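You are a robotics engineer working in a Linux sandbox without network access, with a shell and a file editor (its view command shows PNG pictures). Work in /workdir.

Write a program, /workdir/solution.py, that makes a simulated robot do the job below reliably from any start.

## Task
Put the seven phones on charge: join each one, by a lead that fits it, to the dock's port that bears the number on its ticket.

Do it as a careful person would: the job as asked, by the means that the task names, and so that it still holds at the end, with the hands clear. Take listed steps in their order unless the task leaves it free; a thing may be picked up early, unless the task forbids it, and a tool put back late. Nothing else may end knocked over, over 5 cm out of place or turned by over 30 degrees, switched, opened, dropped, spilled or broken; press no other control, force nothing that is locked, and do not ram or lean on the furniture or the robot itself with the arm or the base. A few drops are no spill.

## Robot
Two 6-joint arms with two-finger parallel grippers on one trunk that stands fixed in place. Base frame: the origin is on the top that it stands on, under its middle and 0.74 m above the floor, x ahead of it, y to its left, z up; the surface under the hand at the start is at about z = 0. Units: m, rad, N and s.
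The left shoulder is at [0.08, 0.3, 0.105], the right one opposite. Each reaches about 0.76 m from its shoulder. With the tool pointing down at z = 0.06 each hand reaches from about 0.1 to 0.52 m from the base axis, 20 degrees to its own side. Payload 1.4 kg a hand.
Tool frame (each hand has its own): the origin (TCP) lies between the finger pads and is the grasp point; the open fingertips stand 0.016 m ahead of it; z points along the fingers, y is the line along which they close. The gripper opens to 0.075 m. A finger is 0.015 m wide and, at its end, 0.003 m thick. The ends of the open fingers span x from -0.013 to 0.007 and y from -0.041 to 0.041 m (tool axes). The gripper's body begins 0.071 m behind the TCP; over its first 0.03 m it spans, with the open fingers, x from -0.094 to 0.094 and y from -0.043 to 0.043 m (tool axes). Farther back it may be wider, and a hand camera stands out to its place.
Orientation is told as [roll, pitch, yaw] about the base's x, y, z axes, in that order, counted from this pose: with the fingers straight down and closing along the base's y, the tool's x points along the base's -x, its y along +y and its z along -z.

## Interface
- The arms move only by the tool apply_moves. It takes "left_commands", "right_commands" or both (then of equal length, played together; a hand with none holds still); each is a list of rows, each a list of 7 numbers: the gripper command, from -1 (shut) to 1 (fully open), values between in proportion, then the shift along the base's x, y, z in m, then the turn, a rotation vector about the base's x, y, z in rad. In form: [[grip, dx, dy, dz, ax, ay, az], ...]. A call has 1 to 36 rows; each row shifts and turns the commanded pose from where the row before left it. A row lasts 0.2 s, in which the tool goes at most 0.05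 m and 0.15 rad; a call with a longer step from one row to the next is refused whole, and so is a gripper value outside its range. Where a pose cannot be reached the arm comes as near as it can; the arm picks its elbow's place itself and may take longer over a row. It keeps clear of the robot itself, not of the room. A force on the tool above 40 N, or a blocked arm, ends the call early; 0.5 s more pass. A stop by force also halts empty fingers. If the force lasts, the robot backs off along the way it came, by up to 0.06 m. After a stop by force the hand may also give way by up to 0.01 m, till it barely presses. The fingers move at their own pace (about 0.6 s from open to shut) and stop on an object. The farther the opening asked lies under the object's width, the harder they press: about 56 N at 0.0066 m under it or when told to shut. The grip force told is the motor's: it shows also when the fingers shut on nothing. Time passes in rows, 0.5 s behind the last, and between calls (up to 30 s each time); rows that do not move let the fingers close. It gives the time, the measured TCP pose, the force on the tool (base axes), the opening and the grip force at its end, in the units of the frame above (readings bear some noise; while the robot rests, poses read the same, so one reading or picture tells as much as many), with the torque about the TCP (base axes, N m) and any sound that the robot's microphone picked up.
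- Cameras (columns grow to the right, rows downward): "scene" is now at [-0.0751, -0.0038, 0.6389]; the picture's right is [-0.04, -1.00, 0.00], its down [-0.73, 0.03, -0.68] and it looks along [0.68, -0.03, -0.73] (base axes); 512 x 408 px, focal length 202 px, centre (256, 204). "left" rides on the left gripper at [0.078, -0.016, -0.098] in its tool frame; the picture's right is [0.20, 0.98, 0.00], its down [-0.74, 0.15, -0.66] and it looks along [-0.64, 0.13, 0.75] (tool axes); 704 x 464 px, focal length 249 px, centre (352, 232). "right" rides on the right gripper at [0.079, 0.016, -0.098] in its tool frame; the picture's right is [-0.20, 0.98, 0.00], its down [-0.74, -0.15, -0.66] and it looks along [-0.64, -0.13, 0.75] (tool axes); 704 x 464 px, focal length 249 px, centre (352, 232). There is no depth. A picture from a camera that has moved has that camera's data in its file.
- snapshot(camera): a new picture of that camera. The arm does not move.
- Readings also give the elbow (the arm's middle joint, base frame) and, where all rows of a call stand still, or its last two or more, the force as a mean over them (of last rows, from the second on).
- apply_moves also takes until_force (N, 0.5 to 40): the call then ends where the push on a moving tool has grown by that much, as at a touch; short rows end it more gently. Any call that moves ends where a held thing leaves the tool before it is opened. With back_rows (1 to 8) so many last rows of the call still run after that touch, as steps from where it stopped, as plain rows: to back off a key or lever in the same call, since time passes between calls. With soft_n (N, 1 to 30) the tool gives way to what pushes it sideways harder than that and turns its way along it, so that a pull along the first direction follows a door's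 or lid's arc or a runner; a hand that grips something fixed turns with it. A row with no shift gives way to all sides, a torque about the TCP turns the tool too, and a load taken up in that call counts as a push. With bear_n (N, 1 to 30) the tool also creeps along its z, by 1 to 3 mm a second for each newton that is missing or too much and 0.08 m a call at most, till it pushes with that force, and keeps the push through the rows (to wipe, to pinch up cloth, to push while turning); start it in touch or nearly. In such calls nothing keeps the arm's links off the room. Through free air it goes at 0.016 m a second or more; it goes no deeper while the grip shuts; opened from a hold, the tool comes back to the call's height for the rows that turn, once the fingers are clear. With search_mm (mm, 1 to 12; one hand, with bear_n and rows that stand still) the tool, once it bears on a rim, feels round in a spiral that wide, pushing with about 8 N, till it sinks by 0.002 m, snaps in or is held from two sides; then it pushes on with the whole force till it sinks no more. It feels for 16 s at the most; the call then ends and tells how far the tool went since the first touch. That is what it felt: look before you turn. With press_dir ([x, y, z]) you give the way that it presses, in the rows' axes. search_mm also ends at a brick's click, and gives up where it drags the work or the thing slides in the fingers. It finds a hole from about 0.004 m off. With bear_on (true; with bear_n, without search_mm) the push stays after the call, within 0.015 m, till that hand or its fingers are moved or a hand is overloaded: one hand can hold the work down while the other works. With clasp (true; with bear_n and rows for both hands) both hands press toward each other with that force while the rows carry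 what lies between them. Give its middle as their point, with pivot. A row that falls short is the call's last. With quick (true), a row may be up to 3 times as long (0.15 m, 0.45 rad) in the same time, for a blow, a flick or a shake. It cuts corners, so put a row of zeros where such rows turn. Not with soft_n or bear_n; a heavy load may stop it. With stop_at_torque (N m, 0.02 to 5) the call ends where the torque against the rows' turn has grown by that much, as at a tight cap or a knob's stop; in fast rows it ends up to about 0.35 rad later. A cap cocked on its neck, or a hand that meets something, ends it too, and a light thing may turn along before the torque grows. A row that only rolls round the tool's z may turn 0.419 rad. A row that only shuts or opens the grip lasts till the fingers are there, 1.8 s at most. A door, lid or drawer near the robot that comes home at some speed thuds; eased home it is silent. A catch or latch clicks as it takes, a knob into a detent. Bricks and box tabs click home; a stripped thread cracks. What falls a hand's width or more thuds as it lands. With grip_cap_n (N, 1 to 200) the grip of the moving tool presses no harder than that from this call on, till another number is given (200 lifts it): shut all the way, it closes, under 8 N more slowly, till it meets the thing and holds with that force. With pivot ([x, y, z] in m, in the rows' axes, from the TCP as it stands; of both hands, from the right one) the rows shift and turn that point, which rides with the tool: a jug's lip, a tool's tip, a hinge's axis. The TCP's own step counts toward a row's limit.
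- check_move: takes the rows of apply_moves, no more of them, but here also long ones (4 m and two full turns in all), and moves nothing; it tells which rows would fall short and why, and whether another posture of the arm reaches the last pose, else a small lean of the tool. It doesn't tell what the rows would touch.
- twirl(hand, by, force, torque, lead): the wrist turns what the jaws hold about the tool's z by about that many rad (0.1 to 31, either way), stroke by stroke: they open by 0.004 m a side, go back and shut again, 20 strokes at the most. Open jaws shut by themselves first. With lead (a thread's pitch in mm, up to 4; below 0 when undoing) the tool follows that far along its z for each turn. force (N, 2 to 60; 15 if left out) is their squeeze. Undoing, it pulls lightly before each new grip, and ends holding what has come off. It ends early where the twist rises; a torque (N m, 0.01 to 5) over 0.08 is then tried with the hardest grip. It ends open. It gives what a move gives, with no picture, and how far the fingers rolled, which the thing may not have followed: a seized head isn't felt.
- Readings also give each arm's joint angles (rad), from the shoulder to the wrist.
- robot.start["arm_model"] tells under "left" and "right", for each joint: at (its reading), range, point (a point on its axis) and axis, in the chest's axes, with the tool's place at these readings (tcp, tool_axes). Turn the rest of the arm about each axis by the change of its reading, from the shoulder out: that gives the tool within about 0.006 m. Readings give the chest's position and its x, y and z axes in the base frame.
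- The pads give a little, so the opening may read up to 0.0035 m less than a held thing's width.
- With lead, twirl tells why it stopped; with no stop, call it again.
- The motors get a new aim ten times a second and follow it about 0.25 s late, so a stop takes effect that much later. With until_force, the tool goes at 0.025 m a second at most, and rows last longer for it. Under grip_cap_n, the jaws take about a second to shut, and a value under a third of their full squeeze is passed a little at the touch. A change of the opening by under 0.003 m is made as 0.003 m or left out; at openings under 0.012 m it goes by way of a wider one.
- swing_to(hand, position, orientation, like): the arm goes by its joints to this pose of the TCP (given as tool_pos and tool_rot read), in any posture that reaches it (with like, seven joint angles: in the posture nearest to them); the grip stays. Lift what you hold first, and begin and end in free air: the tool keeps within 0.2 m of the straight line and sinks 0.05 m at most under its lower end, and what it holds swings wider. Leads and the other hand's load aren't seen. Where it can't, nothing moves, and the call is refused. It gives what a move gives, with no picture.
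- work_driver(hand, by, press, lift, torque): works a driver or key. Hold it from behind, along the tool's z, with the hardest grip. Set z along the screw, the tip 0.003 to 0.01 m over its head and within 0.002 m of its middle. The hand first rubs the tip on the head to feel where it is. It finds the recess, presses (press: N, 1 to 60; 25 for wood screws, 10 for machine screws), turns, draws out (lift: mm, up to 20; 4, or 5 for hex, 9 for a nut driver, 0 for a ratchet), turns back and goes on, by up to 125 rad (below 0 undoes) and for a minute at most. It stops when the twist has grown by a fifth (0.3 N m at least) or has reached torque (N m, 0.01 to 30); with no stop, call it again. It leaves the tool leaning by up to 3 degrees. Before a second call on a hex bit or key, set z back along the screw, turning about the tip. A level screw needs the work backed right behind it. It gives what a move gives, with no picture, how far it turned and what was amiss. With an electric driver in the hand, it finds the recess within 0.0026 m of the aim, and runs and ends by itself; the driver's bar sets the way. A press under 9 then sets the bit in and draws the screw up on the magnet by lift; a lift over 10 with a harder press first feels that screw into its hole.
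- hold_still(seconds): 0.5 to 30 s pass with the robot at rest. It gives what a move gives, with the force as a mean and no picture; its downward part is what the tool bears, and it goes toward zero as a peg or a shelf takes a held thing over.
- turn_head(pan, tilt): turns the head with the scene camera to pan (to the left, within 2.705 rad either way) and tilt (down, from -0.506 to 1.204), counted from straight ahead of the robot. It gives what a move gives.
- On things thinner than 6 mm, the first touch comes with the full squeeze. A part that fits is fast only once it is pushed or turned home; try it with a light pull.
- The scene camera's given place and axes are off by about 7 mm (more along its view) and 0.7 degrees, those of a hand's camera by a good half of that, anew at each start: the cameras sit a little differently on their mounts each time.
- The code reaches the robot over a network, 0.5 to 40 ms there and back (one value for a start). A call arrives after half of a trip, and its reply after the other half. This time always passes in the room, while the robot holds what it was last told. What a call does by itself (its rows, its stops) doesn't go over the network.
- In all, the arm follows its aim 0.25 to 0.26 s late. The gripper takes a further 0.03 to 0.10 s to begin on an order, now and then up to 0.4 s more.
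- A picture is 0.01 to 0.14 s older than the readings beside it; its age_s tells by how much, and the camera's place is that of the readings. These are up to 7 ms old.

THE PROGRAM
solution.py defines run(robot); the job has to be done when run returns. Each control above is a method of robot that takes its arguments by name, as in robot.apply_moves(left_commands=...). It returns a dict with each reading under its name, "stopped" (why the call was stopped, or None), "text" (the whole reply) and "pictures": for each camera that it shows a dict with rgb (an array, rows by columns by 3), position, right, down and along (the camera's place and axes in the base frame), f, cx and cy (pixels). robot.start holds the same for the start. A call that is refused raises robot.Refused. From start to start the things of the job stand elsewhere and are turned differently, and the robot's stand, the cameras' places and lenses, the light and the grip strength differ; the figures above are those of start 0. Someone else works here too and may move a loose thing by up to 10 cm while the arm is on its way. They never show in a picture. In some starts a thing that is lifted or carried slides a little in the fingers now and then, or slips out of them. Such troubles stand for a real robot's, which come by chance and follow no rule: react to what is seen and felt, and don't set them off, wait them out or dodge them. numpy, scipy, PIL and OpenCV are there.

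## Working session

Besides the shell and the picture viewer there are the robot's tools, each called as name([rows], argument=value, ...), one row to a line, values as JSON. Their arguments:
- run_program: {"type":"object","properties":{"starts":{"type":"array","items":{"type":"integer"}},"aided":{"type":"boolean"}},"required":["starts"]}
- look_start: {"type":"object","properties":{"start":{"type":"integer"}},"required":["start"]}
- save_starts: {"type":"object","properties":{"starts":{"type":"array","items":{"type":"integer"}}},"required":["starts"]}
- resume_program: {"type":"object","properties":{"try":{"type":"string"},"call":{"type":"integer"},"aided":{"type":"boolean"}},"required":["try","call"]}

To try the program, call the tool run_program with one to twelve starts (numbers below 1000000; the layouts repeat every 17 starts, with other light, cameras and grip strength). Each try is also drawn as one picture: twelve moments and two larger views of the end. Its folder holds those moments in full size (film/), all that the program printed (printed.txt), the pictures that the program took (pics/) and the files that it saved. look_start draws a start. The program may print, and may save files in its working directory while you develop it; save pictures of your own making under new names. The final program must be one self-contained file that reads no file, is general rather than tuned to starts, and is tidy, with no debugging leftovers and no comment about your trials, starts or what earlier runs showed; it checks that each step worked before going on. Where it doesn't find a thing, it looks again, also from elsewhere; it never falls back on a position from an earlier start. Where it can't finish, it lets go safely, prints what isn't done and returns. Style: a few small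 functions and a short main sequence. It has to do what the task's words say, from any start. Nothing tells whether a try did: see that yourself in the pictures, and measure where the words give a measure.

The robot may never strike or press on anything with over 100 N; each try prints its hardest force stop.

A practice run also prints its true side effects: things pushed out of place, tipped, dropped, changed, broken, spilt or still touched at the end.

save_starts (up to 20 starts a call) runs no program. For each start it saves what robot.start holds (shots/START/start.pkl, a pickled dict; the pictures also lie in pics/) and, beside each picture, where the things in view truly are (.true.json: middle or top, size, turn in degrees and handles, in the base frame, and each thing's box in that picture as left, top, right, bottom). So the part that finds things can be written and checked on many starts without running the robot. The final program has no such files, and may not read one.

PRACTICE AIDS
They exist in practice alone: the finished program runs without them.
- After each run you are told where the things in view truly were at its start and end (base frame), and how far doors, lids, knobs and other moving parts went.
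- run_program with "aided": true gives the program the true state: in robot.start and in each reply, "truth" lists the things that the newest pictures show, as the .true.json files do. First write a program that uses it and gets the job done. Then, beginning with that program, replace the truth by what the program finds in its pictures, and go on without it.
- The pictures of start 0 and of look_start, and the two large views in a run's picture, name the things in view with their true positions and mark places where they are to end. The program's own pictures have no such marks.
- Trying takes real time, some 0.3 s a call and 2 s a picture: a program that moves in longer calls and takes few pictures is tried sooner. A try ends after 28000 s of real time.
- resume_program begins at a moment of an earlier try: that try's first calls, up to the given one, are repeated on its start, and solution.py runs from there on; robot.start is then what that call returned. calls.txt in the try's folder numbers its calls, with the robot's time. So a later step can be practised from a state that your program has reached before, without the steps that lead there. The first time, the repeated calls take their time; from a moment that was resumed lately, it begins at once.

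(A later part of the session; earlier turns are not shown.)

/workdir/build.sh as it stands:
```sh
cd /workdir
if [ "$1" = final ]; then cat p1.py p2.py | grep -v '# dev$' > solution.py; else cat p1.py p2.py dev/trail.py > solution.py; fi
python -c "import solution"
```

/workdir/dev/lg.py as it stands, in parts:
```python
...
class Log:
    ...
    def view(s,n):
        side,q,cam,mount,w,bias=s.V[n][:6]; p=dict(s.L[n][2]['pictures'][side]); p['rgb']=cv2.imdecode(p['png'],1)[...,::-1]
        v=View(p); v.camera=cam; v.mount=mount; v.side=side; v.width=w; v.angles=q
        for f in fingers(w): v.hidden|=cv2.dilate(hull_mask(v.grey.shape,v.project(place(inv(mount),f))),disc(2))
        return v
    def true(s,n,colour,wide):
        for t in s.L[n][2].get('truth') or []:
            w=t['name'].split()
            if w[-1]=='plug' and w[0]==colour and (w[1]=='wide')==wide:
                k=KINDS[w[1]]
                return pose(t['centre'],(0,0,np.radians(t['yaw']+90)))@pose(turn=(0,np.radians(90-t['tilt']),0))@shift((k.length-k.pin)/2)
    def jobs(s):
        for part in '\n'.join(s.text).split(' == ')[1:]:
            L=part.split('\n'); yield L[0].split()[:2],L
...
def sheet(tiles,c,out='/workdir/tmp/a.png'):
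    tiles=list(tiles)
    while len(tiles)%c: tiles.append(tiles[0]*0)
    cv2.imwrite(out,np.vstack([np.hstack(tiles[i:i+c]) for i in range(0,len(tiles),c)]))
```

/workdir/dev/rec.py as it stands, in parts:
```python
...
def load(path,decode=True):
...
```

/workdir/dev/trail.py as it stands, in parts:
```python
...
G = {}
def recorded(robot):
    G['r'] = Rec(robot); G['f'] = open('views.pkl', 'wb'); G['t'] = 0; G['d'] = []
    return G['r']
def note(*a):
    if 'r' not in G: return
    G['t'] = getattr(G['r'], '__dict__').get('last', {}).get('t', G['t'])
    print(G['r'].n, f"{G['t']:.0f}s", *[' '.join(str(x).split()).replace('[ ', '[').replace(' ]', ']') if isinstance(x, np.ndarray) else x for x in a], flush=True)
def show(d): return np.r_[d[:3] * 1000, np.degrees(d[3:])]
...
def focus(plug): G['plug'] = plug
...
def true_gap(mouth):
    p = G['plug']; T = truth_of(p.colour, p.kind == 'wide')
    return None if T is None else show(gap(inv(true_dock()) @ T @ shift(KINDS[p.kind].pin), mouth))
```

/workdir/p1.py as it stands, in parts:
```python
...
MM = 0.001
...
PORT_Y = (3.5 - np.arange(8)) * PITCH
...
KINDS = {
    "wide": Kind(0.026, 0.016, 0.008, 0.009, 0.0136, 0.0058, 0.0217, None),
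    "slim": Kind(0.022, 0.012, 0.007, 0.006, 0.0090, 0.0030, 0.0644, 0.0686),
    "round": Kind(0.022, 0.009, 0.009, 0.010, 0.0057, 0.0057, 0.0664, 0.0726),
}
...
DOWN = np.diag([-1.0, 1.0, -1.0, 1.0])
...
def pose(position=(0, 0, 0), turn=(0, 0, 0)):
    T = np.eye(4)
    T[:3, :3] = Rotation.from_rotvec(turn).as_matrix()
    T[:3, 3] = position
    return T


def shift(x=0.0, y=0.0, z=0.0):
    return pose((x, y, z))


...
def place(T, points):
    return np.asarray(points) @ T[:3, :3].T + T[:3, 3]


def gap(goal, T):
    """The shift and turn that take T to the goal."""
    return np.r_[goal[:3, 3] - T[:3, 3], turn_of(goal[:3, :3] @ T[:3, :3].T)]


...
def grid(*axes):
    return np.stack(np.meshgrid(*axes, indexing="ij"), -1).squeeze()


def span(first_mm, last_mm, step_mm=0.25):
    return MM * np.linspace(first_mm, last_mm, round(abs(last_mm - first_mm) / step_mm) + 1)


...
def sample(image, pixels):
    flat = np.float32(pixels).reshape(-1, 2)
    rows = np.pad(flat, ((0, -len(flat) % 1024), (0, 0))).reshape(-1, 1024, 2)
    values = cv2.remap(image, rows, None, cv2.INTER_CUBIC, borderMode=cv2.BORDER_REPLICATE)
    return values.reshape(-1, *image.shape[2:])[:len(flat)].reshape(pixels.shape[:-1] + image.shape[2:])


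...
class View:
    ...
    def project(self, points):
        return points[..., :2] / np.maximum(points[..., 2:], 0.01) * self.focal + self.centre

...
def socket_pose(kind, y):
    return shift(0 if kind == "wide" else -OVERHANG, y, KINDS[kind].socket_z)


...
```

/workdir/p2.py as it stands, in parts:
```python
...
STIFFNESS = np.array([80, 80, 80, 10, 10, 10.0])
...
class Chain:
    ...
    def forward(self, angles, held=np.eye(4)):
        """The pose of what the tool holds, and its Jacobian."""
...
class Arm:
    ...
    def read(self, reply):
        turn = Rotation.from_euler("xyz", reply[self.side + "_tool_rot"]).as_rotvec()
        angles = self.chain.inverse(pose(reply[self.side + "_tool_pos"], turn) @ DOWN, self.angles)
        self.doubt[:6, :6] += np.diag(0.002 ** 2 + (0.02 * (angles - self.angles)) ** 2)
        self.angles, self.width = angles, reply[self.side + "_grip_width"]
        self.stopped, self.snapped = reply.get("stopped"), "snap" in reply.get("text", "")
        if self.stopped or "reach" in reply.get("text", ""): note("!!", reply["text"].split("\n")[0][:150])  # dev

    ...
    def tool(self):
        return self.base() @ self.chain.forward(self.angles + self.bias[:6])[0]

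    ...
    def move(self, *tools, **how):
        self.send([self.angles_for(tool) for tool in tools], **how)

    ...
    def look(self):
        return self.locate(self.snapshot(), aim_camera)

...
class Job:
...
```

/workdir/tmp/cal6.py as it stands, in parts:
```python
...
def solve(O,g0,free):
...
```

View /workdir/tmp/a.png

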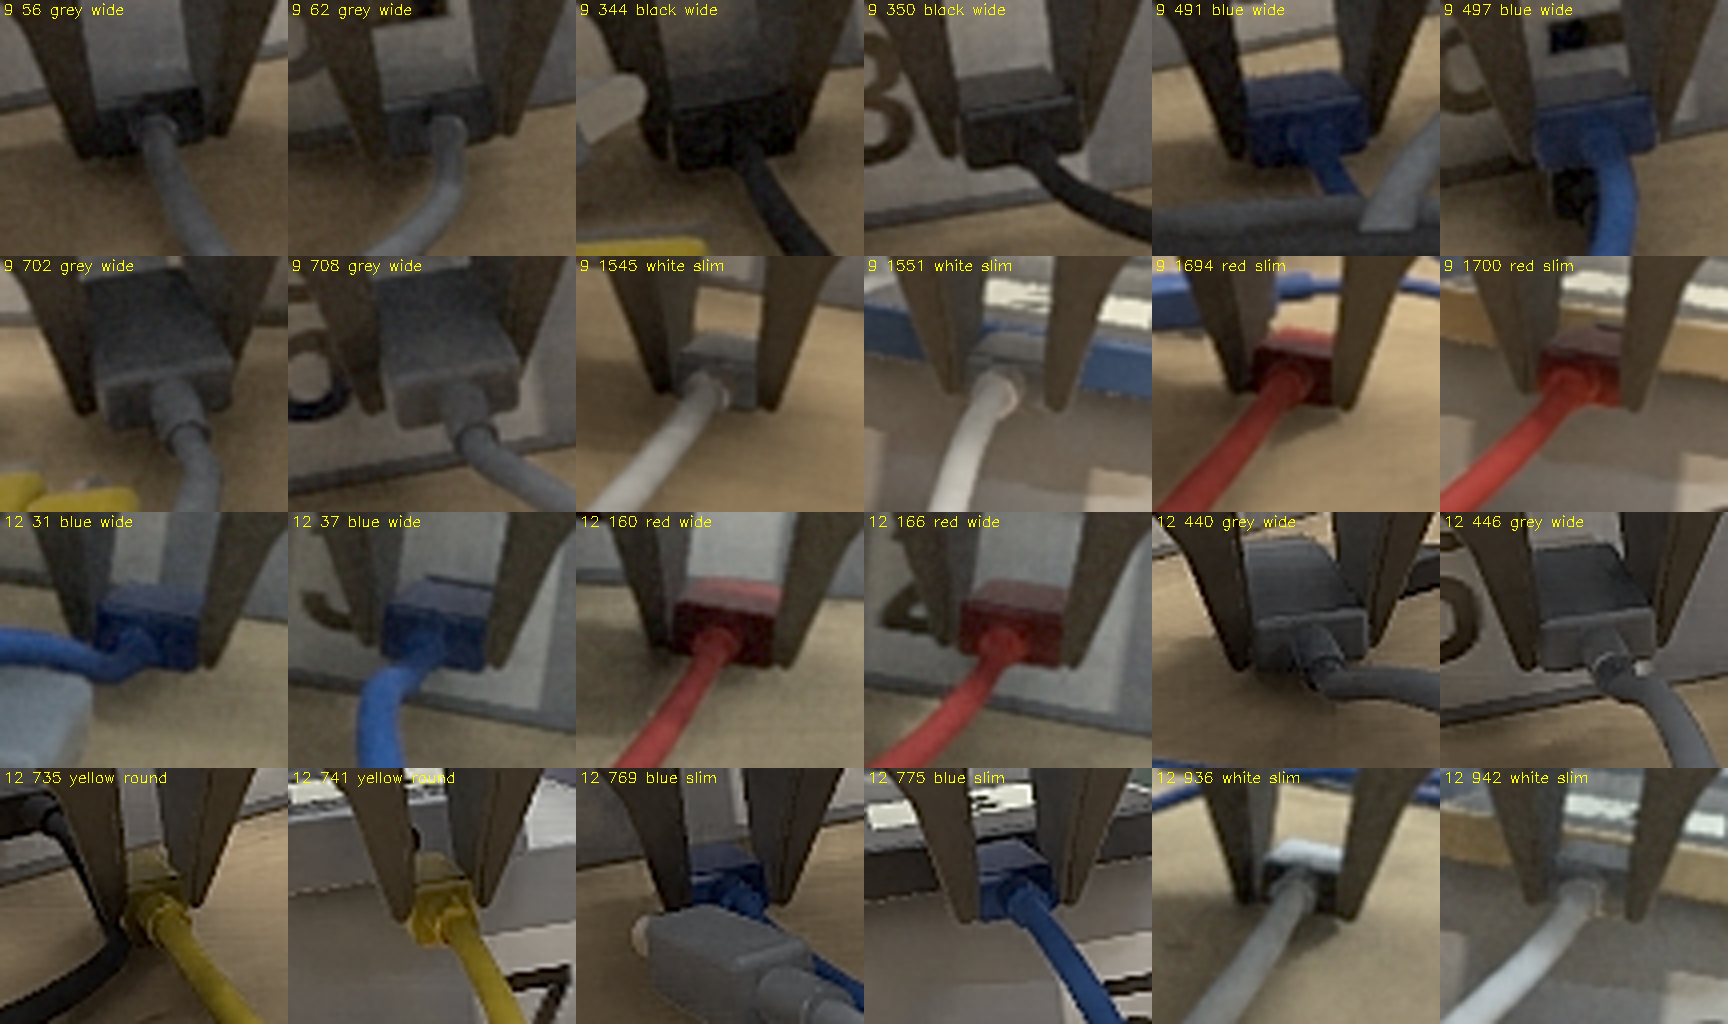

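```bash
cd /workdir && cat >> dev/trail.py <<'E'
def restore(robot, d, n):
    import re
    robot = recorded(robot); job = Job(robot); text = open(f'/workdir/runs/{d}/printed.txt').read()
    x, y, a = map(float, re.search(r'dock \[(.*?)\]', text).group(1).split()); job.dock.pose = pose((x * MM, y * MM, 0), (0, 0, 0.025 * round(np.radians(a) / 0.025)))
    job.dock.kinds = ['slim', 'slim', 'round', 'slim', 'slim', 'round', 'slim']; job.ports = PORT_Y[[1, 0, 4, 2, 6, 5, 7]]
    G['d'] = [round((y + 10) / 100) * 0.1 - 0.0103]
    with open(f'/workdir/runs/{d}/views.pkl', 'rb') as f:
        while True:
            try: r = pickle.load(f)
            except Exception: break
            if r[0] <= n:
                arm = job.arms[r[1] == 'right']; arm.mount, arm.bias = r[4], r[6]; arm.doubt = np.diag([0.005] * 6 + [0.002] * 3) ** 2
    for arm in job.arms: arm.opening = 0 if arm.width < 0.016 else arm.width
    h = [l for l in text.split('\n') if ' held ' in l and int(l.split()[0]) <= n]
    if h:
        v = np.array(re.search(r'\[(.*?)\]', h[-1]).group(1).split(), float); G['held'] = DOWN @ pose(v[:3] * (MM, 0, MM), (0, np.radians(v[4]), 0))
    return robot, job
def extra(r): return [l for l in r['text'].split('\n') if not l.startswith(('t:', 'left_', 'right_', 'chest', 'head', 'left joints', 'right joints', 'stops so'))]
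E
cat > dev/x1.py <<'E'
def run(robot):
    robot, job = restore(robot, '011_start13', 38); arm = job.arms[0]; plug = job.wide['grey']; focus(plug)
    socket = socket_pose('wide', -0.044); pin = G['held'] @ shift(0.009 + 0.0023, 0.0005, 0.0008)
    def tell(tag):
        arm.look(); note(tag, show(gap(arm.tool() @ pin, socket)), 'true', true_gap(socket))
    for y, z in ((0, 0), (2.5, 0), (0, 2.5), (0, -2.5)):
        for x in (-0.008, -0.004, -0.002):
            arm.move(shift(x, y * MM, z * MM) @ socket @ inv(pin))
        tell('before')
        r = robot.apply_moves(left_commands=[[-1, 0, 0, 0, 0, 0, 0]] * 5, bear_n=18, search_mm=4, press_dir=[1, 0, 0]); arm.read(r)
        note(extra(r), r['left_wrist_force']); tell('after')
        for i in range(4):
            arm.move(shift(-0.03) @ socket @ inv(pin)); note(extra(robot.last), robot.last['left_wrist_force'])
            if (arm.tool() @ pin)[0, 3] < -0.02: break
        tell('back')
    print('\n' * 3000)
E
cat p1.py p2.py dev/trail.py dev/x1.py > solution.py
```

```text
(no output)
```

resume_program(try="011_start13", call=38, aided=true)

```text
start 13: the program crashed; ended at 77 s after 0 calls; force stops 0; side effects: cd grey a is still touched; picture: runs/012_start13/film.png
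truly, at the start (base frame, m): white dock lead middle [0.257, 0.336, 0.003]; white wide plug middle [0.354, 0.379, 0.004], turned -81.0 degrees; white slim plug middle [0.363, 0.339, 0.004], turned -78.0 degrees; red dock lead middle [0.241, 0.313, 0.004]; red wide plug middle [0.346, 0.294, 0.004], turned -112.0 degrees; red slim plug middle [0.33, 0.256, 0.004], turned -108.0 degrees; grey dock lead middle [0.325, 0.189, 0.002]; grey wide plug middle [0.415, 0.244, 0.004], turned -69.0 degrees; grey round plug middle [0.431, 0.208, 0.005], turned -69.0 degrees; blue dock lead middle [0.263, 0.044, 0.003]; blue wide plug middle [0.358, 0.095, 0.004], turned -73.0 degrees; blue slim plug middle [0.365, 0.059, 0.004], turned -72.0 degrees; black dock lead middle [0.267, 0.016, 0.005]; black wide plug middle [0.372, 0.008, 0.004], turned -105.0 degrees; black slim plug middle [0.363, -0.03, 0.004], turned -101.0 degrees; yellow dock lead middle [0.295, -0.123, 0.002]
truly, at the end (base frame, m): white dock lead middle [0.257, 0.336, 0.003]; white wide plug middle [0.354, 0.379, 0.004], turned -81.0 degrees; white slim plug middle [0.363, 0.339, 0.004], turned -78.0 degrees; red dock lead middle [0.241, 0.313, 0.004]; red wide plug middle [0.346, 0.294, 0.004], turned -112.0 degrees; red slim plug middle [0.33, 0.256, 0.004], turned -108.0 degrees; grey dock lead middle [0.327, 0.089, 0.006]; grey wide plug middle [0.431, 0.045, 0.02], turned -90.0 degrees; grey round plug middle [0.391, 0.18, 0.005], turned -37.0 degrees; blue dock lead middle [0.263, 0.043, 0.003]; blue wide plug middle [0.358, 0.094, 0.004], turned -68.0 degrees; blue slim plug middle [0.365, 0.059, 0.004], turned -72.0 degrees; black dock lead middle [0.267, 0.016, 0.005]; black wide plug middle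 [0.372, 0.008, 0.004], turned -105.0 degrees; black slim plug middle [0.363, -0.03, 0.004], turned -101.0 degrees; yellow dock lead middle [0.295, -0.123, 0.002]
Traceback (most recent call last):
  File "solution.py", line 874, in run
    robot, job = restore(robot, '011_start13', 38); arm = job.arms[0]; plug = job.wide['grey']; focus(plug)
                 ~~~~~~~^^^^^^^^^^^^^^^^^^^^^^^^^^
  File "solution.py", line 857, in restore
    robot = recorded(robot); job = Job(robot); text = open(f'/workdir/runs/{d}/printed.txt').read()
                                   ~~~^^^^^^^
  File "solution.py", line 660, in __init__
    self.arms = [Arm(robot, side, self.dock) for side in ("left", "right")]
                 ~~~^^^^^^^^^^^^^^^^^^^^^^^^
  File "solution.py", line 454, in __init__
    self.given_mount = self.mount = inv(self.chain.tool) @ View(robot.start["pictures"][side]).camera
                                                                ~~~~~~~~~~~~~~~~~~~~~~~^^^^^^
KeyError: 'right'
```

```bash
cd /workdir; grep -v look $(ls -d runs/* | tail -1)/printed.txt | grep . | cut -c1-400
```

```text
Traceback (most recent call last):
  File "solution.py", line 874, in run
    robot, job = restore(robot, '011_start13', 38); arm = job.arms[0]; plug = job.wide['grey']; focus(plug)
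                 ~~~~~~~^^^^^^^^^^^^^^^^^^^^^^^^^^
  File "solution.py", line 857, in restore
    robot = recorded(robot); job = Job(robot); text = open(f'/workdir/runs/{d}/printed.txt').read()
                                   ~~~^^^^^^^
  File "solution.py", line 660, in __init__
    self.arms = [Arm(robot, side, self.dock) for side in ("left", "right")]
                 ~~~^^^^^^^^^^^^^^^^^^^^^^^^
  File "solution.py", line 454, in __init__
    self.given_mount = self.mount = inv(self.chain.tool) @ View(robot.start["pictures"][side]).camera
                                                                ~~~~~~~~~~~~~~~~~~~~~~~^^^^^^
KeyError: 'right'
```

```bash
cd /workdir && python - <<'E'
s=open('dev/trail.py').read()
s=s.replace("robot = recorded(robot); job = Job(robot); text","""robot = recorded(robot); first = pickle.load(open(f'/workdir/runs/{d}/log.pkl', 'rb'))[2]
    for p in first['pictures'].values(): p['rgb'] = cv2.imdecode(p['png'], 1)[..., ::-1]
    robot.start = first; job = Job(robot); r = robot.hold_still(seconds=0.5)
    for arm in job.arms: arm.read(r)
    text""")
open('dev/trail.py','w').write(s)
E
cat p1.py p2.py dev/trail.py dev/x1.py > solution.py
```

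```text
(no output)
```

resume_program(try="011_start13", call=38, aided=true)

```text
start 13: the program ran to its end; ended at 131 s after 36 calls; force stops 0; side effects: cd grey a is still touched; picture: runs/013_start13/film.png
truly, at the start (base frame, m): white dock lead middle [0.257, 0.336, 0.003]; white wide plug middle [0.354, 0.379, 0.004], turned -81.0 degrees; white slim plug middle [0.363, 0.339, 0.004], turned -78.0 degrees; red dock lead middle [0.241, 0.313, 0.004]; red wide plug middle [0.346, 0.294, 0.004], turned -112.0 degrees; red slim plug middle [0.33, 0.256, 0.004], turned -108.0 degrees; grey dock lead middle [0.325, 0.189, 0.002]; grey wide plug middle [0.415, 0.244, 0.004], turned -69.0 degrees; grey round plug middle [0.431, 0.208, 0.005], turned -69.0 degrees; blue dock lead middle [0.263, 0.044, 0.003]; blue wide plug middle [0.358, 0.095, 0.004], turned -73.0 degrees; blue slim plug middle [0.365, 0.059, 0.004], turned -72.0 degrees; black dock lead middle [0.267, 0.016, 0.005]; black wide plug middle [0.372, 0.008, 0.004], turned -105.0 degrees; black slim plug middle [0.363, -0.03, 0.004], turned -101.0 degrees; yellow dock lead middle [0.295, -0.123, 0.002]
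truly, at the end (base frame, m): white dock lead middle [0.257, 0.336, 0.003]; white wide plug middle [0.354, 0.379, 0.004], turned -81.0 degrees; white slim plug middle [0.363, 0.339, 0.004], turned -78.0 degrees; red dock lead middle [0.241, 0.313, 0.004]; red wide plug middle [0.346, 0.294, 0.004], turned -112.0 degrees; red slim plug middle [0.33, 0.256, 0.004], turned -108.0 degrees; grey dock lead middle [0.317, 0.084, 0.006]; grey wide plug middle [0.414, 0.047, 0.024], turned -89.0 degrees; grey round plug middle [0.389, 0.169, 0.005], turned -38.0 degrees; blue dock lead middle [0.264, 0.041, 0.003]; blue wide plug middle [0.358, 0.093, 0.004], turned -62.0 degrees; blue slim plug middle [0.365, 0.059, 0.004], turned -72.0 degrees; black dock lead middle [0.267, 0.016, 0.005]; black wide plug middle [0.372, 0.008, 0.004], turned -105.0 degrees; black slim plug middle [0.363, -0.03, 0.004], turned -102.0 degrees; yellow dock lead middle [0.295, -0.123, 0.002]
```

```bash
cd /workdir; grep -v look $(ls -d runs/* | tail -1)/printed.txt | grep . | cut -c1-400
```

```text
5 0s before [-3.5 0.7 -0.9 0.1 -0.2 0.1] true [-3.7 0.3 -0.7 0. 0. 0.]
6 86s ['the left tool went since the first touch: [0.0006, -0.0013, -0.0138]'] [-6.1, 0.0, 3.0]
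7 86s after [-0. -3.4 -18.2 2.6 3.8 -2.] true [-0.8 -3.3 -17.9 0.1 4. -2.]
8 87s [] [2.3, -2.1, -0.2]
9 88s [] [0.3, -0.8, -0.8]
10 88s back [-26.6 2.3 1.6 -0.2 -0.7 0.7] true [-26.7 2.6 1.6 0. -1. 1.]
14 88s before [-2.3 -1.1 0.8 -0.4 -0.1 -0.4] true [-2.7 -1. 1.6 -0. -1. -1.]
15 108s !! t: 108.3
15 108s ['the left tool went since the first touch: [-0.0023, 0.0034, 0.0047]', 'stopped in row 5 (left hand): it sank and bears again, or is held from two sides; the commanded pose is now the measured one'] [-0.9, -0.5, 0.2]
16 108s after [-5.3 3.3 -2.4 4.9 10.2 -3.1] true [-3.9 2.4 -1.1 0.2 8. -3.]
17 110s [] [0.1, 0.3, 0.2]
18 110s back [-19.9 -0.1 -1.2 -0.5 -1.6 0.7] true [-19.7 0.6 0.2 0. -3. 1.]
22 110s before [-3.8 -3. 2.5 -0.2 -0.2 -0.4] true [-3.7 -2.7 3.9 0. -2. 0.]
23 118s ['the left tool went since the first touch: [0.0005, -0.002, -0.0143]'] [-7.6, -0.9, 5.9]
24 118s after [-0.1 -5.6 -19.4 2.8 4.9 -2.4] true [-0.7 -5.3 -17.3 0. 2. -2.]
25 120s [] [0.8, -1.2, -0.5]
26 120s [] [1.0, 0.1, -1.0]
27 120s back [-25.6 1.8 3.2 -0.2 -0.7 0.6] true [-25.7 2.6 4.2 0. -3. 1.]
31 120s before [-3.7 -1.4 -2.7 -0.1 -0.1 -0.1] true [-3.7 -1.7 -0.8 0. -3. 0.]
32 129s ['the left tool went since the first touch: [0.0006, -0.0019, -0.0137]'] [-6.0, -0.3, 4.2]
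33 129s after [-0.1 -5.3 -19.6 2.1 3.8 -2.1] true [-0.7 -5.3 -18. 0. 1. -2.]
34 130s [] [1.4, -1.5, 0.6]
35 131s [] [0.2, -0.4, 0.8]
36 131s back [-26.6 1.7 1.1 0. -0.6 0.6] true [-26.7 1.6 3.5 0. -4. 1.]
```

```bash
cd /workdir && cat > dev/x1.py <<'E'
class Touch:
    def __init__(s, arm, pin, socket):
        s.arm, s.pin, s.socket, s.aim = arm, pin, socket, arm.angles
        s.J = arm.chain.forward(arm.angles + arm.bias[:6], pin)[1]
    def go(s, *steps, rest=0, n=2):
        rows = []
        for f, x, y, z in steps:
            new = s.aim + s.J[0] * f / STIFFNESS + solve(s.J, MM * np.array([x, y, z, 0, 0, 0]))
            for a, b in zip(np.linspace(s.aim, new, n + 1), np.linspace(s.aim, new, n + 1)[1:]):
                rows.append([-1, *map(float, gap(s.arm.chain.forward(b)[0], s.arm.chain.forward(a)[0]))])
            s.aim = new
        r = s.arm.robot.apply_moves(**{s.arm.side + '_commands': rows + [[-1, 0, 0, 0, 0, 0, 0]] * rest}); s.arm.read(r); s.r = r
        s.arm.look(); t = true_gap(s.socket); q = solve(s.J.T, STIFFNESS * (s.aim - s.arm.angles))
        note(steps[0] if len(steps) == 1 else '..', show(gap(s.arm.tool() @ s.pin, s.socket)), 'T', None if t is None else t[[0, 1, 2, 4]], 'F', np.array(r[s.arm.side + '_wrist_force']), 'spring', q[:3], *[e[:40] for e in extra(r)])
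def run(robot):
    robot, job = restore(robot, '011_start13', 38); arm = job.arms[0]; plug = job.wide['grey']; focus(plug)
    socket = socket_pose('wide', -0.044); pin = G['held'] @ shift(0.009 + 0.0023, 0.0005, 0.0012)
    def front(y, z):
        for x in (-0.012, -0.007, -0.004, -0.002):
            arm.move(shift(x, y * MM, z * MM) @ socket @ inv(pin)); arm.look()
        return Touch(arm, pin, socket)
    t = front(0, 4); t.go((0, 2, 0, 0)); t.go((2, 0, 0, 0))
    for i in range(8): t.go((0, 0, 0, -0.8))
    for d in (4, -8, 4): t.go((0, 0, d, 0))
    for d in (4, -6, 3): t.go((0, 0, 0, d))
    t.go((-2, -6, 0, 0))
    t = front(5, 0); t.go((0, 2, 0, 0)); t.go((2, 0, 0, 0))
    for i in range(7): t.go((0, 0, -1.2, 0))
    f = 2
    while f < 22 and not arm.snapped and not arm.stopped: t.go((2, 0, 0, 0)); f += 2
    t.go((-f, 6, 0, 0))
    print('\n' * 3000)
E
cat p1.py p2.py dev/trail.py dev/x1.py > solution.py
```

```text
(no output)
```

resume_program(try="011_start13", call=38, aided=true)

```text
start 13: the program crashed; ended at 123 s after 90 calls; force stops 0; side effects: cd grey a is still touched; picture: runs/014_start13/film.png
truly, at the start (base frame, m): white dock lead middle [0.257, 0.336, 0.003]; white wide plug middle [0.354, 0.379, 0.004], turned -81.0 degrees; white slim plug middle [0.363, 0.339, 0.004], turned -78.0 degrees; red dock lead middle [0.241, 0.313, 0.004]; red wide plug middle [0.346, 0.294, 0.004], turned -112.0 degrees; red slim plug middle [0.33, 0.256, 0.004], turned -108.0 degrees; grey dock lead middle [0.325, 0.189, 0.002]; grey wide plug middle [0.415, 0.244, 0.004], turned -69.0 degrees; grey round plug middle [0.431, 0.208, 0.005], turned -69.0 degrees; blue dock lead middle [0.263, 0.044, 0.003];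 blue wide plug middle [0.358, 0.095, 0.004], turned -73.0 degrees; blue slim plug middle [0.365, 0.059, 0.004], turned -72.0 degrees; black dock lead middle [0.267, 0.016, 0.005]; black wide plug middle [0.372, 0.008, 0.004], turned -105.0 degrees; black slim plug middle [0.363, -0.03, 0.004], turned -101.0 degrees; yellow dock lead middle [0.295, -0.123, 0.002]
truly, at the end (base frame, m): white dock lead middle [0.257, 0.336, 0.003]; white wide plug middle [0.354, 0.379, 0.004], turned -81.0 degrees; white slim plug middle [0.363, 0.339, 0.004], turned -78.0 degrees; red dock lead middle [0.241, 0.313, 0.004]; red wide plug middle [0.346, 0.294, 0.004], turned -112.0 degrees; red slim plug middle [0.33, 0.256, 0.004], turned -108.0 degrees; grey dock lead middle [0.33, 0.089, 0.006]; grey wide plug middle [0.436, 0.052, 0.016], turned -89.0 degrees; grey round plug middle [0.391, 0.178, 0.005], turned -35.0 degrees; blue dock lead middle [0.263, 0.042, 0.003]; blue wide plug middle [0.358, 0.094, 0.004], turned -65.0 degrees; blue slim plug middle [0.365, 0.059, 0.004], turned -72.0 degrees; black dock lead middle [0.267, 0.016, 0.005]; black wide plug middle [0.372, 0.008, 0.004], turned -105.0 degrees; black slim plug middle [0.363, -0.03, 0.004], turned -102.0 degrees; yellow dock lead middle [0.295, -0.123, 0.002]
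[-1.2 -0.8 -0. -0. 0.1 -0.2]
71 0s (2, 0, 0, 0) [0.2 4.1 -1.1 1. -0.3 0.6] T [0.3 4.3 -1.7 0.] F [-5.1 3.4 -1.4] spring [8.7 -7. 1.1]
73 0s   look left 320 [-0.8 -0.3 -0.1 0. 0.1 -0.1]
73 0s (2, 0, 0, 0) [0.3 4. -1.1 1.2 -0.1 0.6] T [0.3 4.6 -2. 1.] F [-6.4 2.9 -0.1] spring [7.9 -4.2 -0.1]
75 0s   look left 323 [-0.3 -0.3 -0.3 -0. 0.1 -0.]
75 0s (2, 0, 0, 0) [0.2 4. -1.1 1.1 -0.1 0.8] T [0.3 3.6 -2. 1.] F [-7.3 1.5 -0.8] spring [10.4 -4.7 -0.1]
77 0s   look left 325 [-0.6 -0.3 0.2 -0. 0. -0.]
77 0s (2, 0, 0, 0) [0.3 4. -1.1 1. -0.1 0.8] T [0.3 3.6 -2. 1.] F [-12. 4.1 -1.4] spring [12. -4.8 0.1]
79 0s   look left 322 [-0.7 -0.2 -0.3 0.1 0.1 -0.1]
79 0s (2, 0, 0, 0) [0.2 3.9 -1.1 1.2 -0.1 0.8] T [0.3 3.6 -2. 1.] F [-11.6 0.9 1.4] spring [13.4 -4.1 -0.3]
81 0s   look left 318 [-0.4 -0.2 0.1 -0. 0.1 -0.]
81 0s (2, 0, 0, 0) [0.3 3.9 -1.1 1.2 -0.2 0.8] T [0.3 3.6 -2. 1.] F [-15.4 2.1 -0.2] spring [15. -3.8 -0.3]
83 0s   look left 321 [-0.7 0. -0.4 0.1 0.1 -0.1]
83 0s (2, 0, 0, 0) [0.2 3.9 -1.1 1.2 -0.2 0.8] T [0.3 3.6 -2. 1.] F [-14.8 -0.8 2.9] spring [17.3 -4.5 -0.3]
85 0s   look left 319 [-0.3 0. 0.1 -0.1 0.1 -0.1]
85 0s (2, 0, 0, 0) [0.3 3.8 -1.1 1.3 -0.2 0.9] T [0.3 3.6 -2. 1.] F [-20.5 5.6 -1.] spring [18.6 -3.3 -0.6]
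87 0s   look left 316 [-0.5 -0.1 0.1 -0. 0.1 -0.1]
87 0s (2, 0, 0, 0) [0.3 3.8 -1.1 1.3 -0.1 1.1] T [0.3 3.6 -2. 1.] F [-23.1 6.1 -2.5] spring [19.1 -1.4 -1.1]
88 123s !! t: 122.8
89 123s   look left 317 [3.1 1.6 0.9 0.1 -0.4 0.4]
89 123s (2, 0, 0, 0) [-10.4 8.6 -9.3 2.5 2.9 0.4] T [-8.7 8.3 -8.6 3.] F [-0.9 -0.7 0.3] spring [22. -0.1 -2.6] stopped in row 2 (left hand): the arm wa
Traceback (most recent call last):
  File "solution.py", line 907, in run
    t.go((-f, 6, 0, 0))
    ~~~~^^^^^^^^^^^^^^^
  File "solution.py", line 888, in go
    r = s.arm.robot.apply_moves(**{s.arm.side + '_commands': rows + [[-1, 0, 0, 0, 0, 0, 0]] * rest}); s.arm.read(r); s.r = r
  File "/workdir/dev/rec.py", line 17, in f
    r=getattr(s._r,name)(*a,**k); s.n+=1; s._dump(name,k,r); s.last=r; return r
Refused: row 1 steps farther than a row can; nothing moved
```

```bash
cd /workdir; grep -v look $(ls -d runs/* | tail -1)/printed.txt | grep . | cut -d' ' -f3- | sed 's/, /,/g' | cut -c1-170
```

```text
(0,2,0,0) [-0.1 1.7 1.8 -0.2 0.4 0.3] T [-0.7 1.3 1.3 0.] F [0.6 -0.9 -0.8] spring [1.4 -2.1 0.4]
(2,0,0,0) [0.4 1. 1. -0.1 0.6 -0.] T [0.3 1.3 -0. 1.] F [-2.7 1.5 -1.1] spring [0.3 0.4 -0.1]
(0,0,0,-0.8) [1. 0.5 1. -0.1 0.6 -0.] T [0.3 0.3 -0. 1.] F [-0.4 0.1 0.9] spring [-0.8 1.7 -0.9]
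(0,0,0,-0.8) [1.1 0.5 1. -0.1 0.5 -0.] T [0.3 0.3 -0. 1.] F [-3. 0.4 -0.1] spring [-1.1 2. -1.3]
(0,0,0,-0.8) [1. 0.5 1. -0.1 0.5 -0.] T [0.3 0.3 -0. 1.] F [-1.9 0.6 1.1] spring [-1.2 2.3 -1.9]
(0,0,0,-0.8) [1.1 0.6 0.9 -0.1 0.5 -0.] T [0.3 0.3 -0. 1.] F [-2.2 0.8 1.5] spring [-1.5 2.6 -2.5]
(0,0,0,-0.8) [1.1 0.4 0.9 -0.1 0.4 -0.] T [1.3 0.3 -0. 1.] F [-2.1 0.1 2.] spring [-1.1 2.4 -2.7]
(0,0,0,-0.8) [1.4 0.3 0.9 -0.2 0.4 -0.] T [1.3 0.3 -0. 1.] F [-1.8 -0.3 1.3] spring [-1.4 2.7 -3.1]
(0,0,0,-0.8) [1.6 0.2 0.9 -0.2 0.3 -0.] T [1.3 0.3 -0. 1.] F [-1.2 0.5 2.4] spring [-1.3 2.6 -3.3]
(0,0,0,-0.8) [1.5 0.2 0.9 -0.2 0.3 -0.] T [1.3 0.3 -0. 1.] F [-3.3 0.3 4.] spring [-1.3 2.8 -3.7]
(0,0,4,0) [1.8 0.2 0.9 -0.4 -0. -0.1] T [1.3 0.3 -0. 1.] F [-3. -1.7 1.9] spring [-2.5 6.4 -3.7]
(0,0,-8,0) [2. -0.2 0.8 0.4 -0.2 0.2] T [1.3 0.3 0.3 0.] F [-4.6 2.9 1.] spring [2. -1.2 -2.3]
(0,0,4,0) [1.8 -0. 0.9 0.2 -0.4 0.1] T [1.3 0.3 0.3 0.] F [-2.5 -1.9 3.4] spring [1. 2.3 -2.4]
(0,0,0,4) [1.9 -0. 0.9 0.2 -0.4 0.1] T [1.3 0.3 0.3 0.] F [-4. 0.8 0.2] spring [1.7 0.8 0.3]
(0,0,0,-6) [2.1 -0.1 0.7 0.1 -0.5 0.2] T [1.3 0.3 0.3 0.] F [-3.6 -0.4 2.8] spring [0.6 2.8 -3.5]
(0,0,0,3) [1.9 -0.2 0.8 0.1 -0.4 0.1] T [1.3 0.3 0.3 0.] F [-3.6 -0.2 2.] spring [1.2 1.4 -1.5]
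(-2,-6,0,0) [0.2 0.1 0.9 -0.2 -0.3 0.2] T [0.3 0.3 0.3 0.] F [1.9 -1.7 1.2] spring [-6.2 5.8 -2.7]
(0,2,0,0) [-1.5 6. -2.6 0.3 0.2 0.2] T [-1.7 6.3 -3. 1.] F [-1.2 0.4 -0.4] spring [2. -1.4 0.7]
(2,0,0,0) [0.1 5.1 -1.5 0.2 -0.2 0.] T [-0.7 5.3 -1.7 0.] F [-4.4 3. 0.9] spring [3.6 -1.6 0.9]
(0,0,-1.2,0) [0.1 5.2 -1.5 0.2 -0.1 0.] T [-0.7 5.3 -1.7 0.] F [-2.5 0. -1.4] spring [4.8 -4. 1.2]
(0,0,-1.2,0) [0.1 5.1 -1.6 0.2 -0.1 0.1] T [-0.7 5.3 -1.7 0.] F [-2.8 1.3 -1.] spring [5.6 -5.5 1.5]
(0,0,-1.2,0) [0.1 5.1 -1.5 0.3 0. 0.2] T [-0.7 5.3 -2. 1.] F [-3. 1.2 0.4] spring [5.5 -5.7 1.]
(0,0,-1.2,0) [0.1 5.1 -1.5 0.3 0.1 0.2] T [-0.7 5.3 -2. 1.] F [-2.9 1.9 0.] spring [5.5 -6.1 0.8]
(0,0,-1.2,0) [0.1 4.7 -1.7 0.5 0.2 0.3] T [-0.7 4.3 -2. 1.] F [-3.6 2.2 -0.4] spring [5.5 -6.1 0.7]
(0,0,-1.2,0) [0.1 4.5 -1.7 0.6 0.1 0.4] T [-0.7 4.3 -2. 1.] F [-3.6 2.9 0.] spring [6.4 -6.6 0.9]
(0,0,-1.2,0) [0.1 4.5 -1.7 0.6 0.1 0.4] T [-0.7 4.3 -2. 1.] F [-2.8 1.2 -0.7] spring [7.5 -9. 1.3]
(2,0,0,0) [0.2 4.1 -1.1 1. -0.3 0.6] T [0.3 4.3 -1.7 0.] F [-5.1 3.4 -1.4] spring [8.7 -7. 1.1]
(2,0,0,0) [0.3 4. -1.1 1.2 -0.1 0.6] T [0.3 4.6 -2. 1.] F [-6.4 2.9 -0.1] spring [7.9 -4.2 -0.1]
(2,0,0,0) [0.2 4. -1.1 1.1 -0.1 0.8] T [0.3 3.6 -2. 1.] F [-7.3 1.5 -0.8] spring [10.4 -4.7 -0.1]
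(2,0,0,0) [0.3 4. -1.1 1. -0.1 0.8] T [0.3 3.6 -2. 1.] F [-12. 4.1 -1.4] spring [12. -4.8 0.1]
(2,0,0,0) [0.2 3.9 -1.1 1.2 -0.1 0.8] T [0.3 3.6 -2. 1.] F [-11.6 0.9 1.4] spring [13.4 -4.1 -0.3]
(2,0,0,0) [0.3 3.9 -1.1 1.2 -0.2 0.8] T [0.3 3.6 -2. 1.] F [-15.4 2.1 -0.2] spring [15. -3.8 -0.3]
(2,0,0,0) [0.2 3.9 -1.1 1.2 -0.2 0.8] T [0.3 3.6 -2. 1.] F [-14.8 -0.8 2.9] spring [17.3 -4.5 -0.3]
(2,0,0,0) [0.3 3.8 -1.1 1.3 -0.2 0.9] T [0.3 3.6 -2. 1.] F [-20.5 5.6 -1.] spring [18.6 -3.3 -0.6]
(2,0,0,0) [0.3 3.8 -1.1 1.3 -0.1 1.1] T [0.3 3.6 -2. 1.] F [-23.1 6.1 -2.5] spring [19.1 -1.4 -1.1]
!! t: 122.8
(2,0,0,0) [-10.4 8.6 -9.3 2.5 2.9 0.4] T [-8.7 8.3 -8.6 3.] F [-0.9 -0.7 0.3] spring [22. -0.1 -2.6] stopped in row 2 (left hand): the arm wa
recent call last):
File "<frozen runpy>",line 203,in _run_module_as_main
File "<frozen runpy>",line 88,in _run_code
File "solution.py",line 907,in run
  t.go((-f,6,0,0))
  ~~~~^^^^^^^^^^^^^^^
File "solution.py",line 888,in go
  r = s.arm.robot.apply_moves(**{s.arm.side + '_commands': rows + [[-1,0,0,0,0,0,0]] * rest}); s.arm.read(r); s.r = r
File "/workdir/dev/rec.py",line 17,in f
  r=getattr(s._r,name)(*a,**k); s.n+=1; s._dump(name,k,r); s.last=r; return r
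         ~~~~~~~~~~~~^^
1 steps farther than a row can; nothing moved
```

```bash
cd /workdir && cat > tmp/t7.py <<'E'
import sys,re; sys.path.insert(0,'dev')
from lg import *
out=[]
for s,dy in ((0,-.0103),(9,-.1103),(12,-.0103),(13,.0897)):
    g=Log(f'011_start{s}'); D=shift(.4582,dy)
    for c,L in g.jobs():
        ls=[int(l.split()[0]) for l in L if ' line ' in l][:3]
        if not ls: continue
        h=[l for l in L if ' held ' in l][0]; a=np.array(re.search(r'\[(.*?)\]',h).group(1).split(),float); H=DOWN@pose(a[:3]*(MM,0,MM),(0,np.radians(a[4]),0))
        V=[g.view(n) for n in [int(h.split()[0])]+ls]; T=[g.true(n,c[0],c[1]=='wide') for n in ls]
        E=[gap(inv(v.camera@inv(v.mount)@H)@inv(D)@t,np.eye(4)) for v,t in zip(V[1:],T) if t is not None]
        out.append((s,int(h.split()[0]),c,H,V,np.mean(E,0) if E else None))
pickle.dump(out,open('tmp/t7.pkl','wb'))
E
bash build.sh; python tmp/t7.py; cat > tmp/t8.py <<'E'
import sys,re; sys.path.insert(0,'dev')
from lg import *
A=pickle.load(open('tmp/t7.pkl','rb')); tiles=[]
for s,n,c,H,V,E in A:
    if E is None or abs(E[5])>1: continue
    k=KINDS[c[1]]; M=inv(V[0].mount)@H; ims=[]
    for v in V[:2]+V[3:]:
        p=sample(v.rgb,v.project(place(M,grid(0,span(11,-11,.25),span(16,-16,.25)).swapaxes(0,1)))); ims.append(np.uint8(255*np.clip(p/255,0,1)**.6))
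    im=np.hstack(ims+[ims[0][:,:4]*0])[...,::-1].copy(); eye=inv(M)[:3,3]
    for P in place(pose(E[:3],E[3:]),[(-.0005,0,k.height/2),(-k.length,0,k.height/2),(-k.length,0,-k.height/2)]):
        z=(eye+(P-eye)*eye[0]/(eye[0]-P[0]))[2]; r=int(round((16-z*1000)*4))
        for x in (0,89,178): cv2.line(im,(x,r),(x+10,r),(0,255,0),1)
    cv2.putText(im,f'{s} {n} {c[0]}',(3,12),0,.4,(0,255,255),1); tiles.append(im)
sheet(tiles,6)
E
python tmp/t8.py
```

```text
Traceback (most recent call last):
  File "/workdir/tmp/t7.py", line 10, in <module>
    V=[g.view(n) for n in [int(h.split()[0])]+ls]; T=[g.true(n,c[0],c[1]=='wide') for n in ls]
       ~~~~~~^^^
  File "/workdir/dev/lg.py", line 14, in view
    side,q,cam,mount,w,bias=s.V[n][:6]; p=dict(s.L[n][2]['pictures'][side]); p['rgb']=cv2.imdecode(p['png'],1)[...,::-1]
                            ~~~^^^
KeyError: 186
Traceback (most recent call last):
  File "/workdir/tmp/t8.py", line 3, in <module>
    A=pickle.load(open('tmp/t7.pkl','rb')); tiles=[]
                  ~~~~^^^^^^^^^^^^^^^^^^^
FileNotFoundError: [Errno 2] No such file or directory: 'tmp/t7.pkl'
```

View /workdir/tmp/a.png

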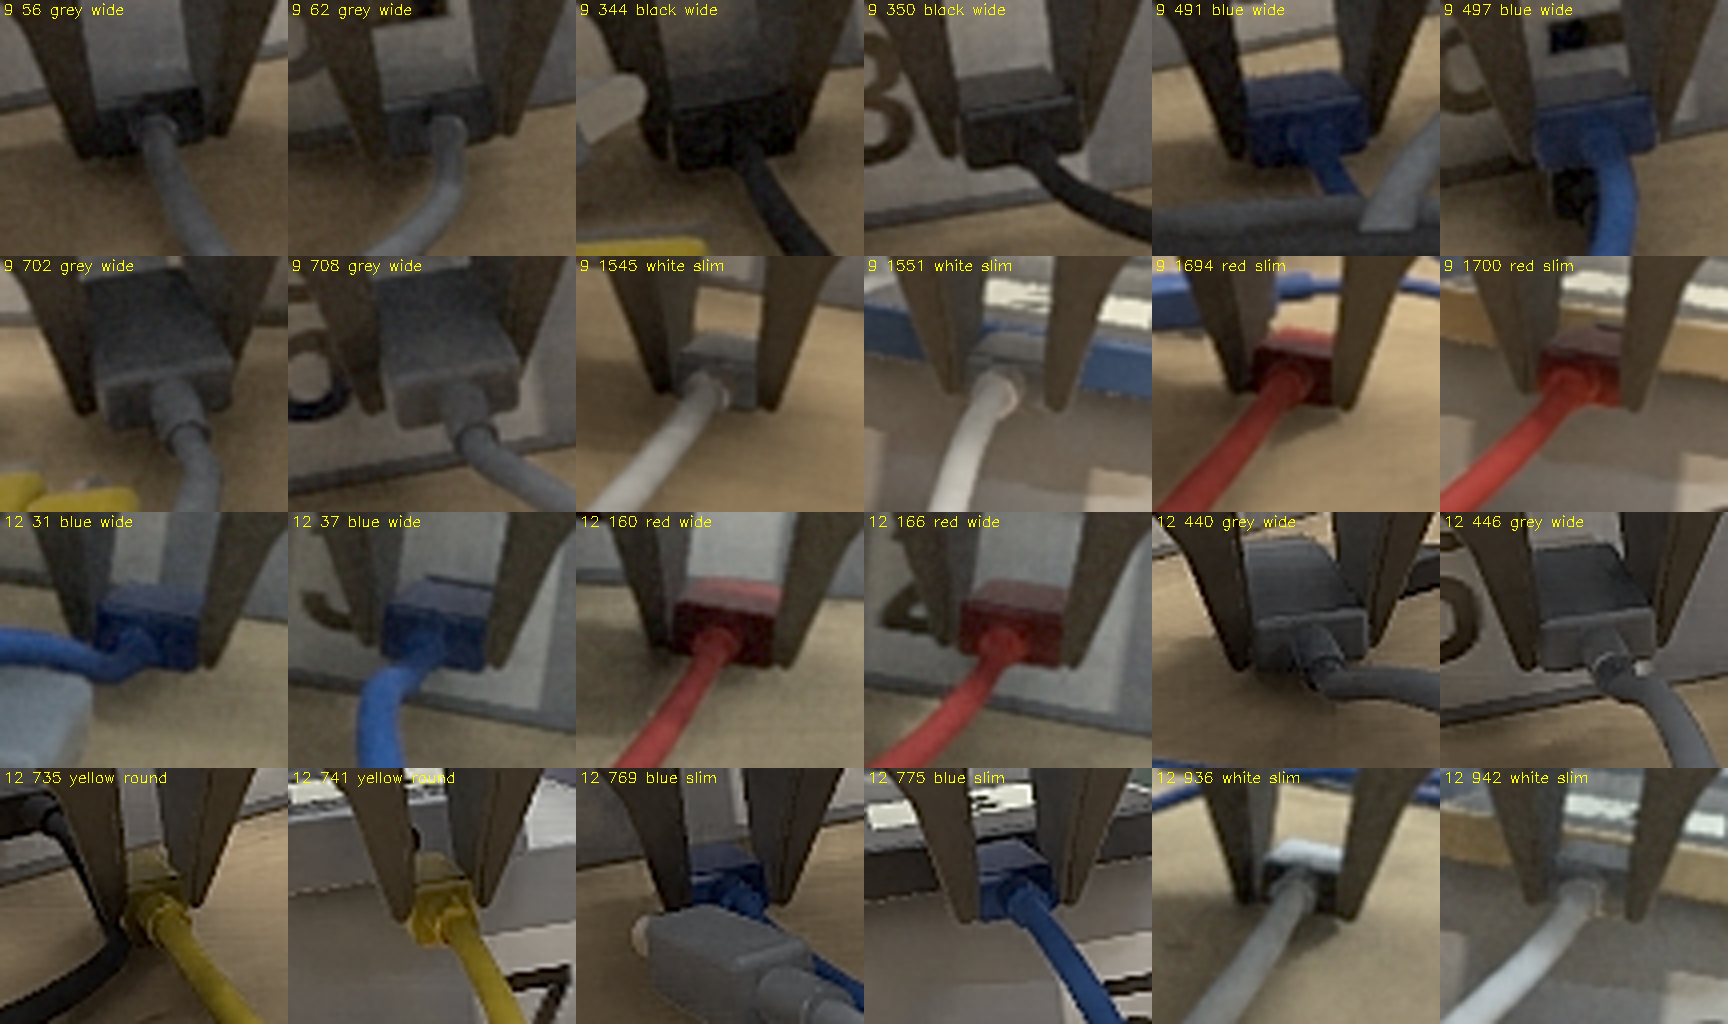

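```bash
cd /workdir && sed -i 's/side,q,cam,mount,w,bias=s.V\[n\]\[:6\]/side,q,cam,mount,w,bias=s.V[min((k for k in s.V if s.V[k][0] in s.L[n][2]["pictures"]),key=lambda k:abs(k-n))][:6]/' dev/lg.py && python tmp/t7.py && python tmp/t8.py; for s in 0 9 12 13; do awk '$3=="look"{n++; if($5<90){k++; s=s" "$1":"substr($4,1,1)$5}} END{print n,k,substr(s,1,300)}' runs/011_start$s/printed.txt; done;  grep -E "^(4[6-9]|5[0-8]|19[0-9]|20[0-9]) " runs/011_start9/printed.txt | grep -v -e line -e push| cut -c1-120 | tail -32
```

```text
545 3  489:l72 491:l87 497:l89
768 110  24:r60 24:r77 45:r63 45:r53 181:r52 183:r29 186:r37 188:r46 190:r67 192:r70 194:r70 196:r69 198:r67 200:r66 202:r70 204:r72 206:r74 208:r72 210:r76 212:r64 214:r76 217:r60 219:r59 221:r46 223:r58 225:r52 227:r56 229:r54 231:r59 233:r65 235:r65 237:r68 239:r62 241:r72 243:r67 246:r66 248:r58 250:r58
600 2  732:r88 735:r79
447  
48 102s   look left 347 [-0.9 -1.2 -1.3 0.1 -0.3 0.]
48 102s     saw blue wide [-90 10 -20] -39 283 [1. -1.8 -1.6] [1. 0.8 0.]
48 102s     saw white wide [-101 312 5] -45 249 [-0.3 0.1 0.6] [1. 1. 0.]
48 102s     saw red wide [-91 185 -20] -54 220 [0. -0.6 -0.6] [1. 0.9 0.]
48 102s     saw grey wide [-24 200 -13] -65 261 [0.3 -0.1 1.3] [1. 1. 0.]
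48 102s     saw white slim [-98 272 5] -74 232 [0.2 -0. 0.6] [1. 0.9 0.]
48 102s     saw red slim [-105 146 -20] -79 217 [-0.1 -0.3 0.4] [1. 0.9 0.]
48 102s     saw grey round [-33 161 -10] 46 255 [-0. -0.2 0.6] [1. 0.9 0.]
48 102s == grey wide try 1 [-24 200 -13] to [0 -44 0] ('right', 0, 0.72, True)
49 149s !! t: 148.6
51 149s   look right 344 [-0.4 -6.3 12.1 0.6 1.7 2.6]
51 149s     saw grey wide [-23 200 -15] -72 176 [0.6 -0. -1.] [1. 1. 0.1]
51 149s     saw grey round [-33 161 -13] 34 182 [0.3 -0.1 -1.7] [1. 1. 0.]
53 149s   look right 251 [1.4 0.2 0.6 0.1 -0. 0.1]
56 149s   look right 347 [-0.1 -0.5 0.3 0.1 -0. 0.5]
56 149s   held [18.6 -0.5 -31.7 0.2 41.5 -0.8] width 0.0149 tip z 0.0034
58 149s   look right 147 [1.5 7. -7.3 1.3 0.3 1.1]
190 230s   look right 67 [0.6 -0.9 0.6 0.5 -0. -1.]
192 230s   look right 70 [-0. 0.3 -0.3 0. 0. -0.]
194 230s   look right 70 [0. -0.1 -0. 0. -0.1 -0.]
196 230s   look right 69 [-0.1 -0.8 -0. -0.1 -0.1 -0.1]
198 230s   look right 67 [-0.2 -0.8 -0. -0. -0. -0.2]
200 230s   look right 66 [-0.1 0.2 0.2 0. -0.1 0.1]
202 230s   look right 70 [-0.1 0.3 -0.1 0. -0. 0.1]
204 230s   look right 72 [-0.3 0.4 -0.3 0. -0. 0.1]
206 230s   look right 74 [0.1 0.1 -0. -0. -0. 0.]
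208 230s   look right 72 [0. 0.2 0.1 0. 0. -0.]
```

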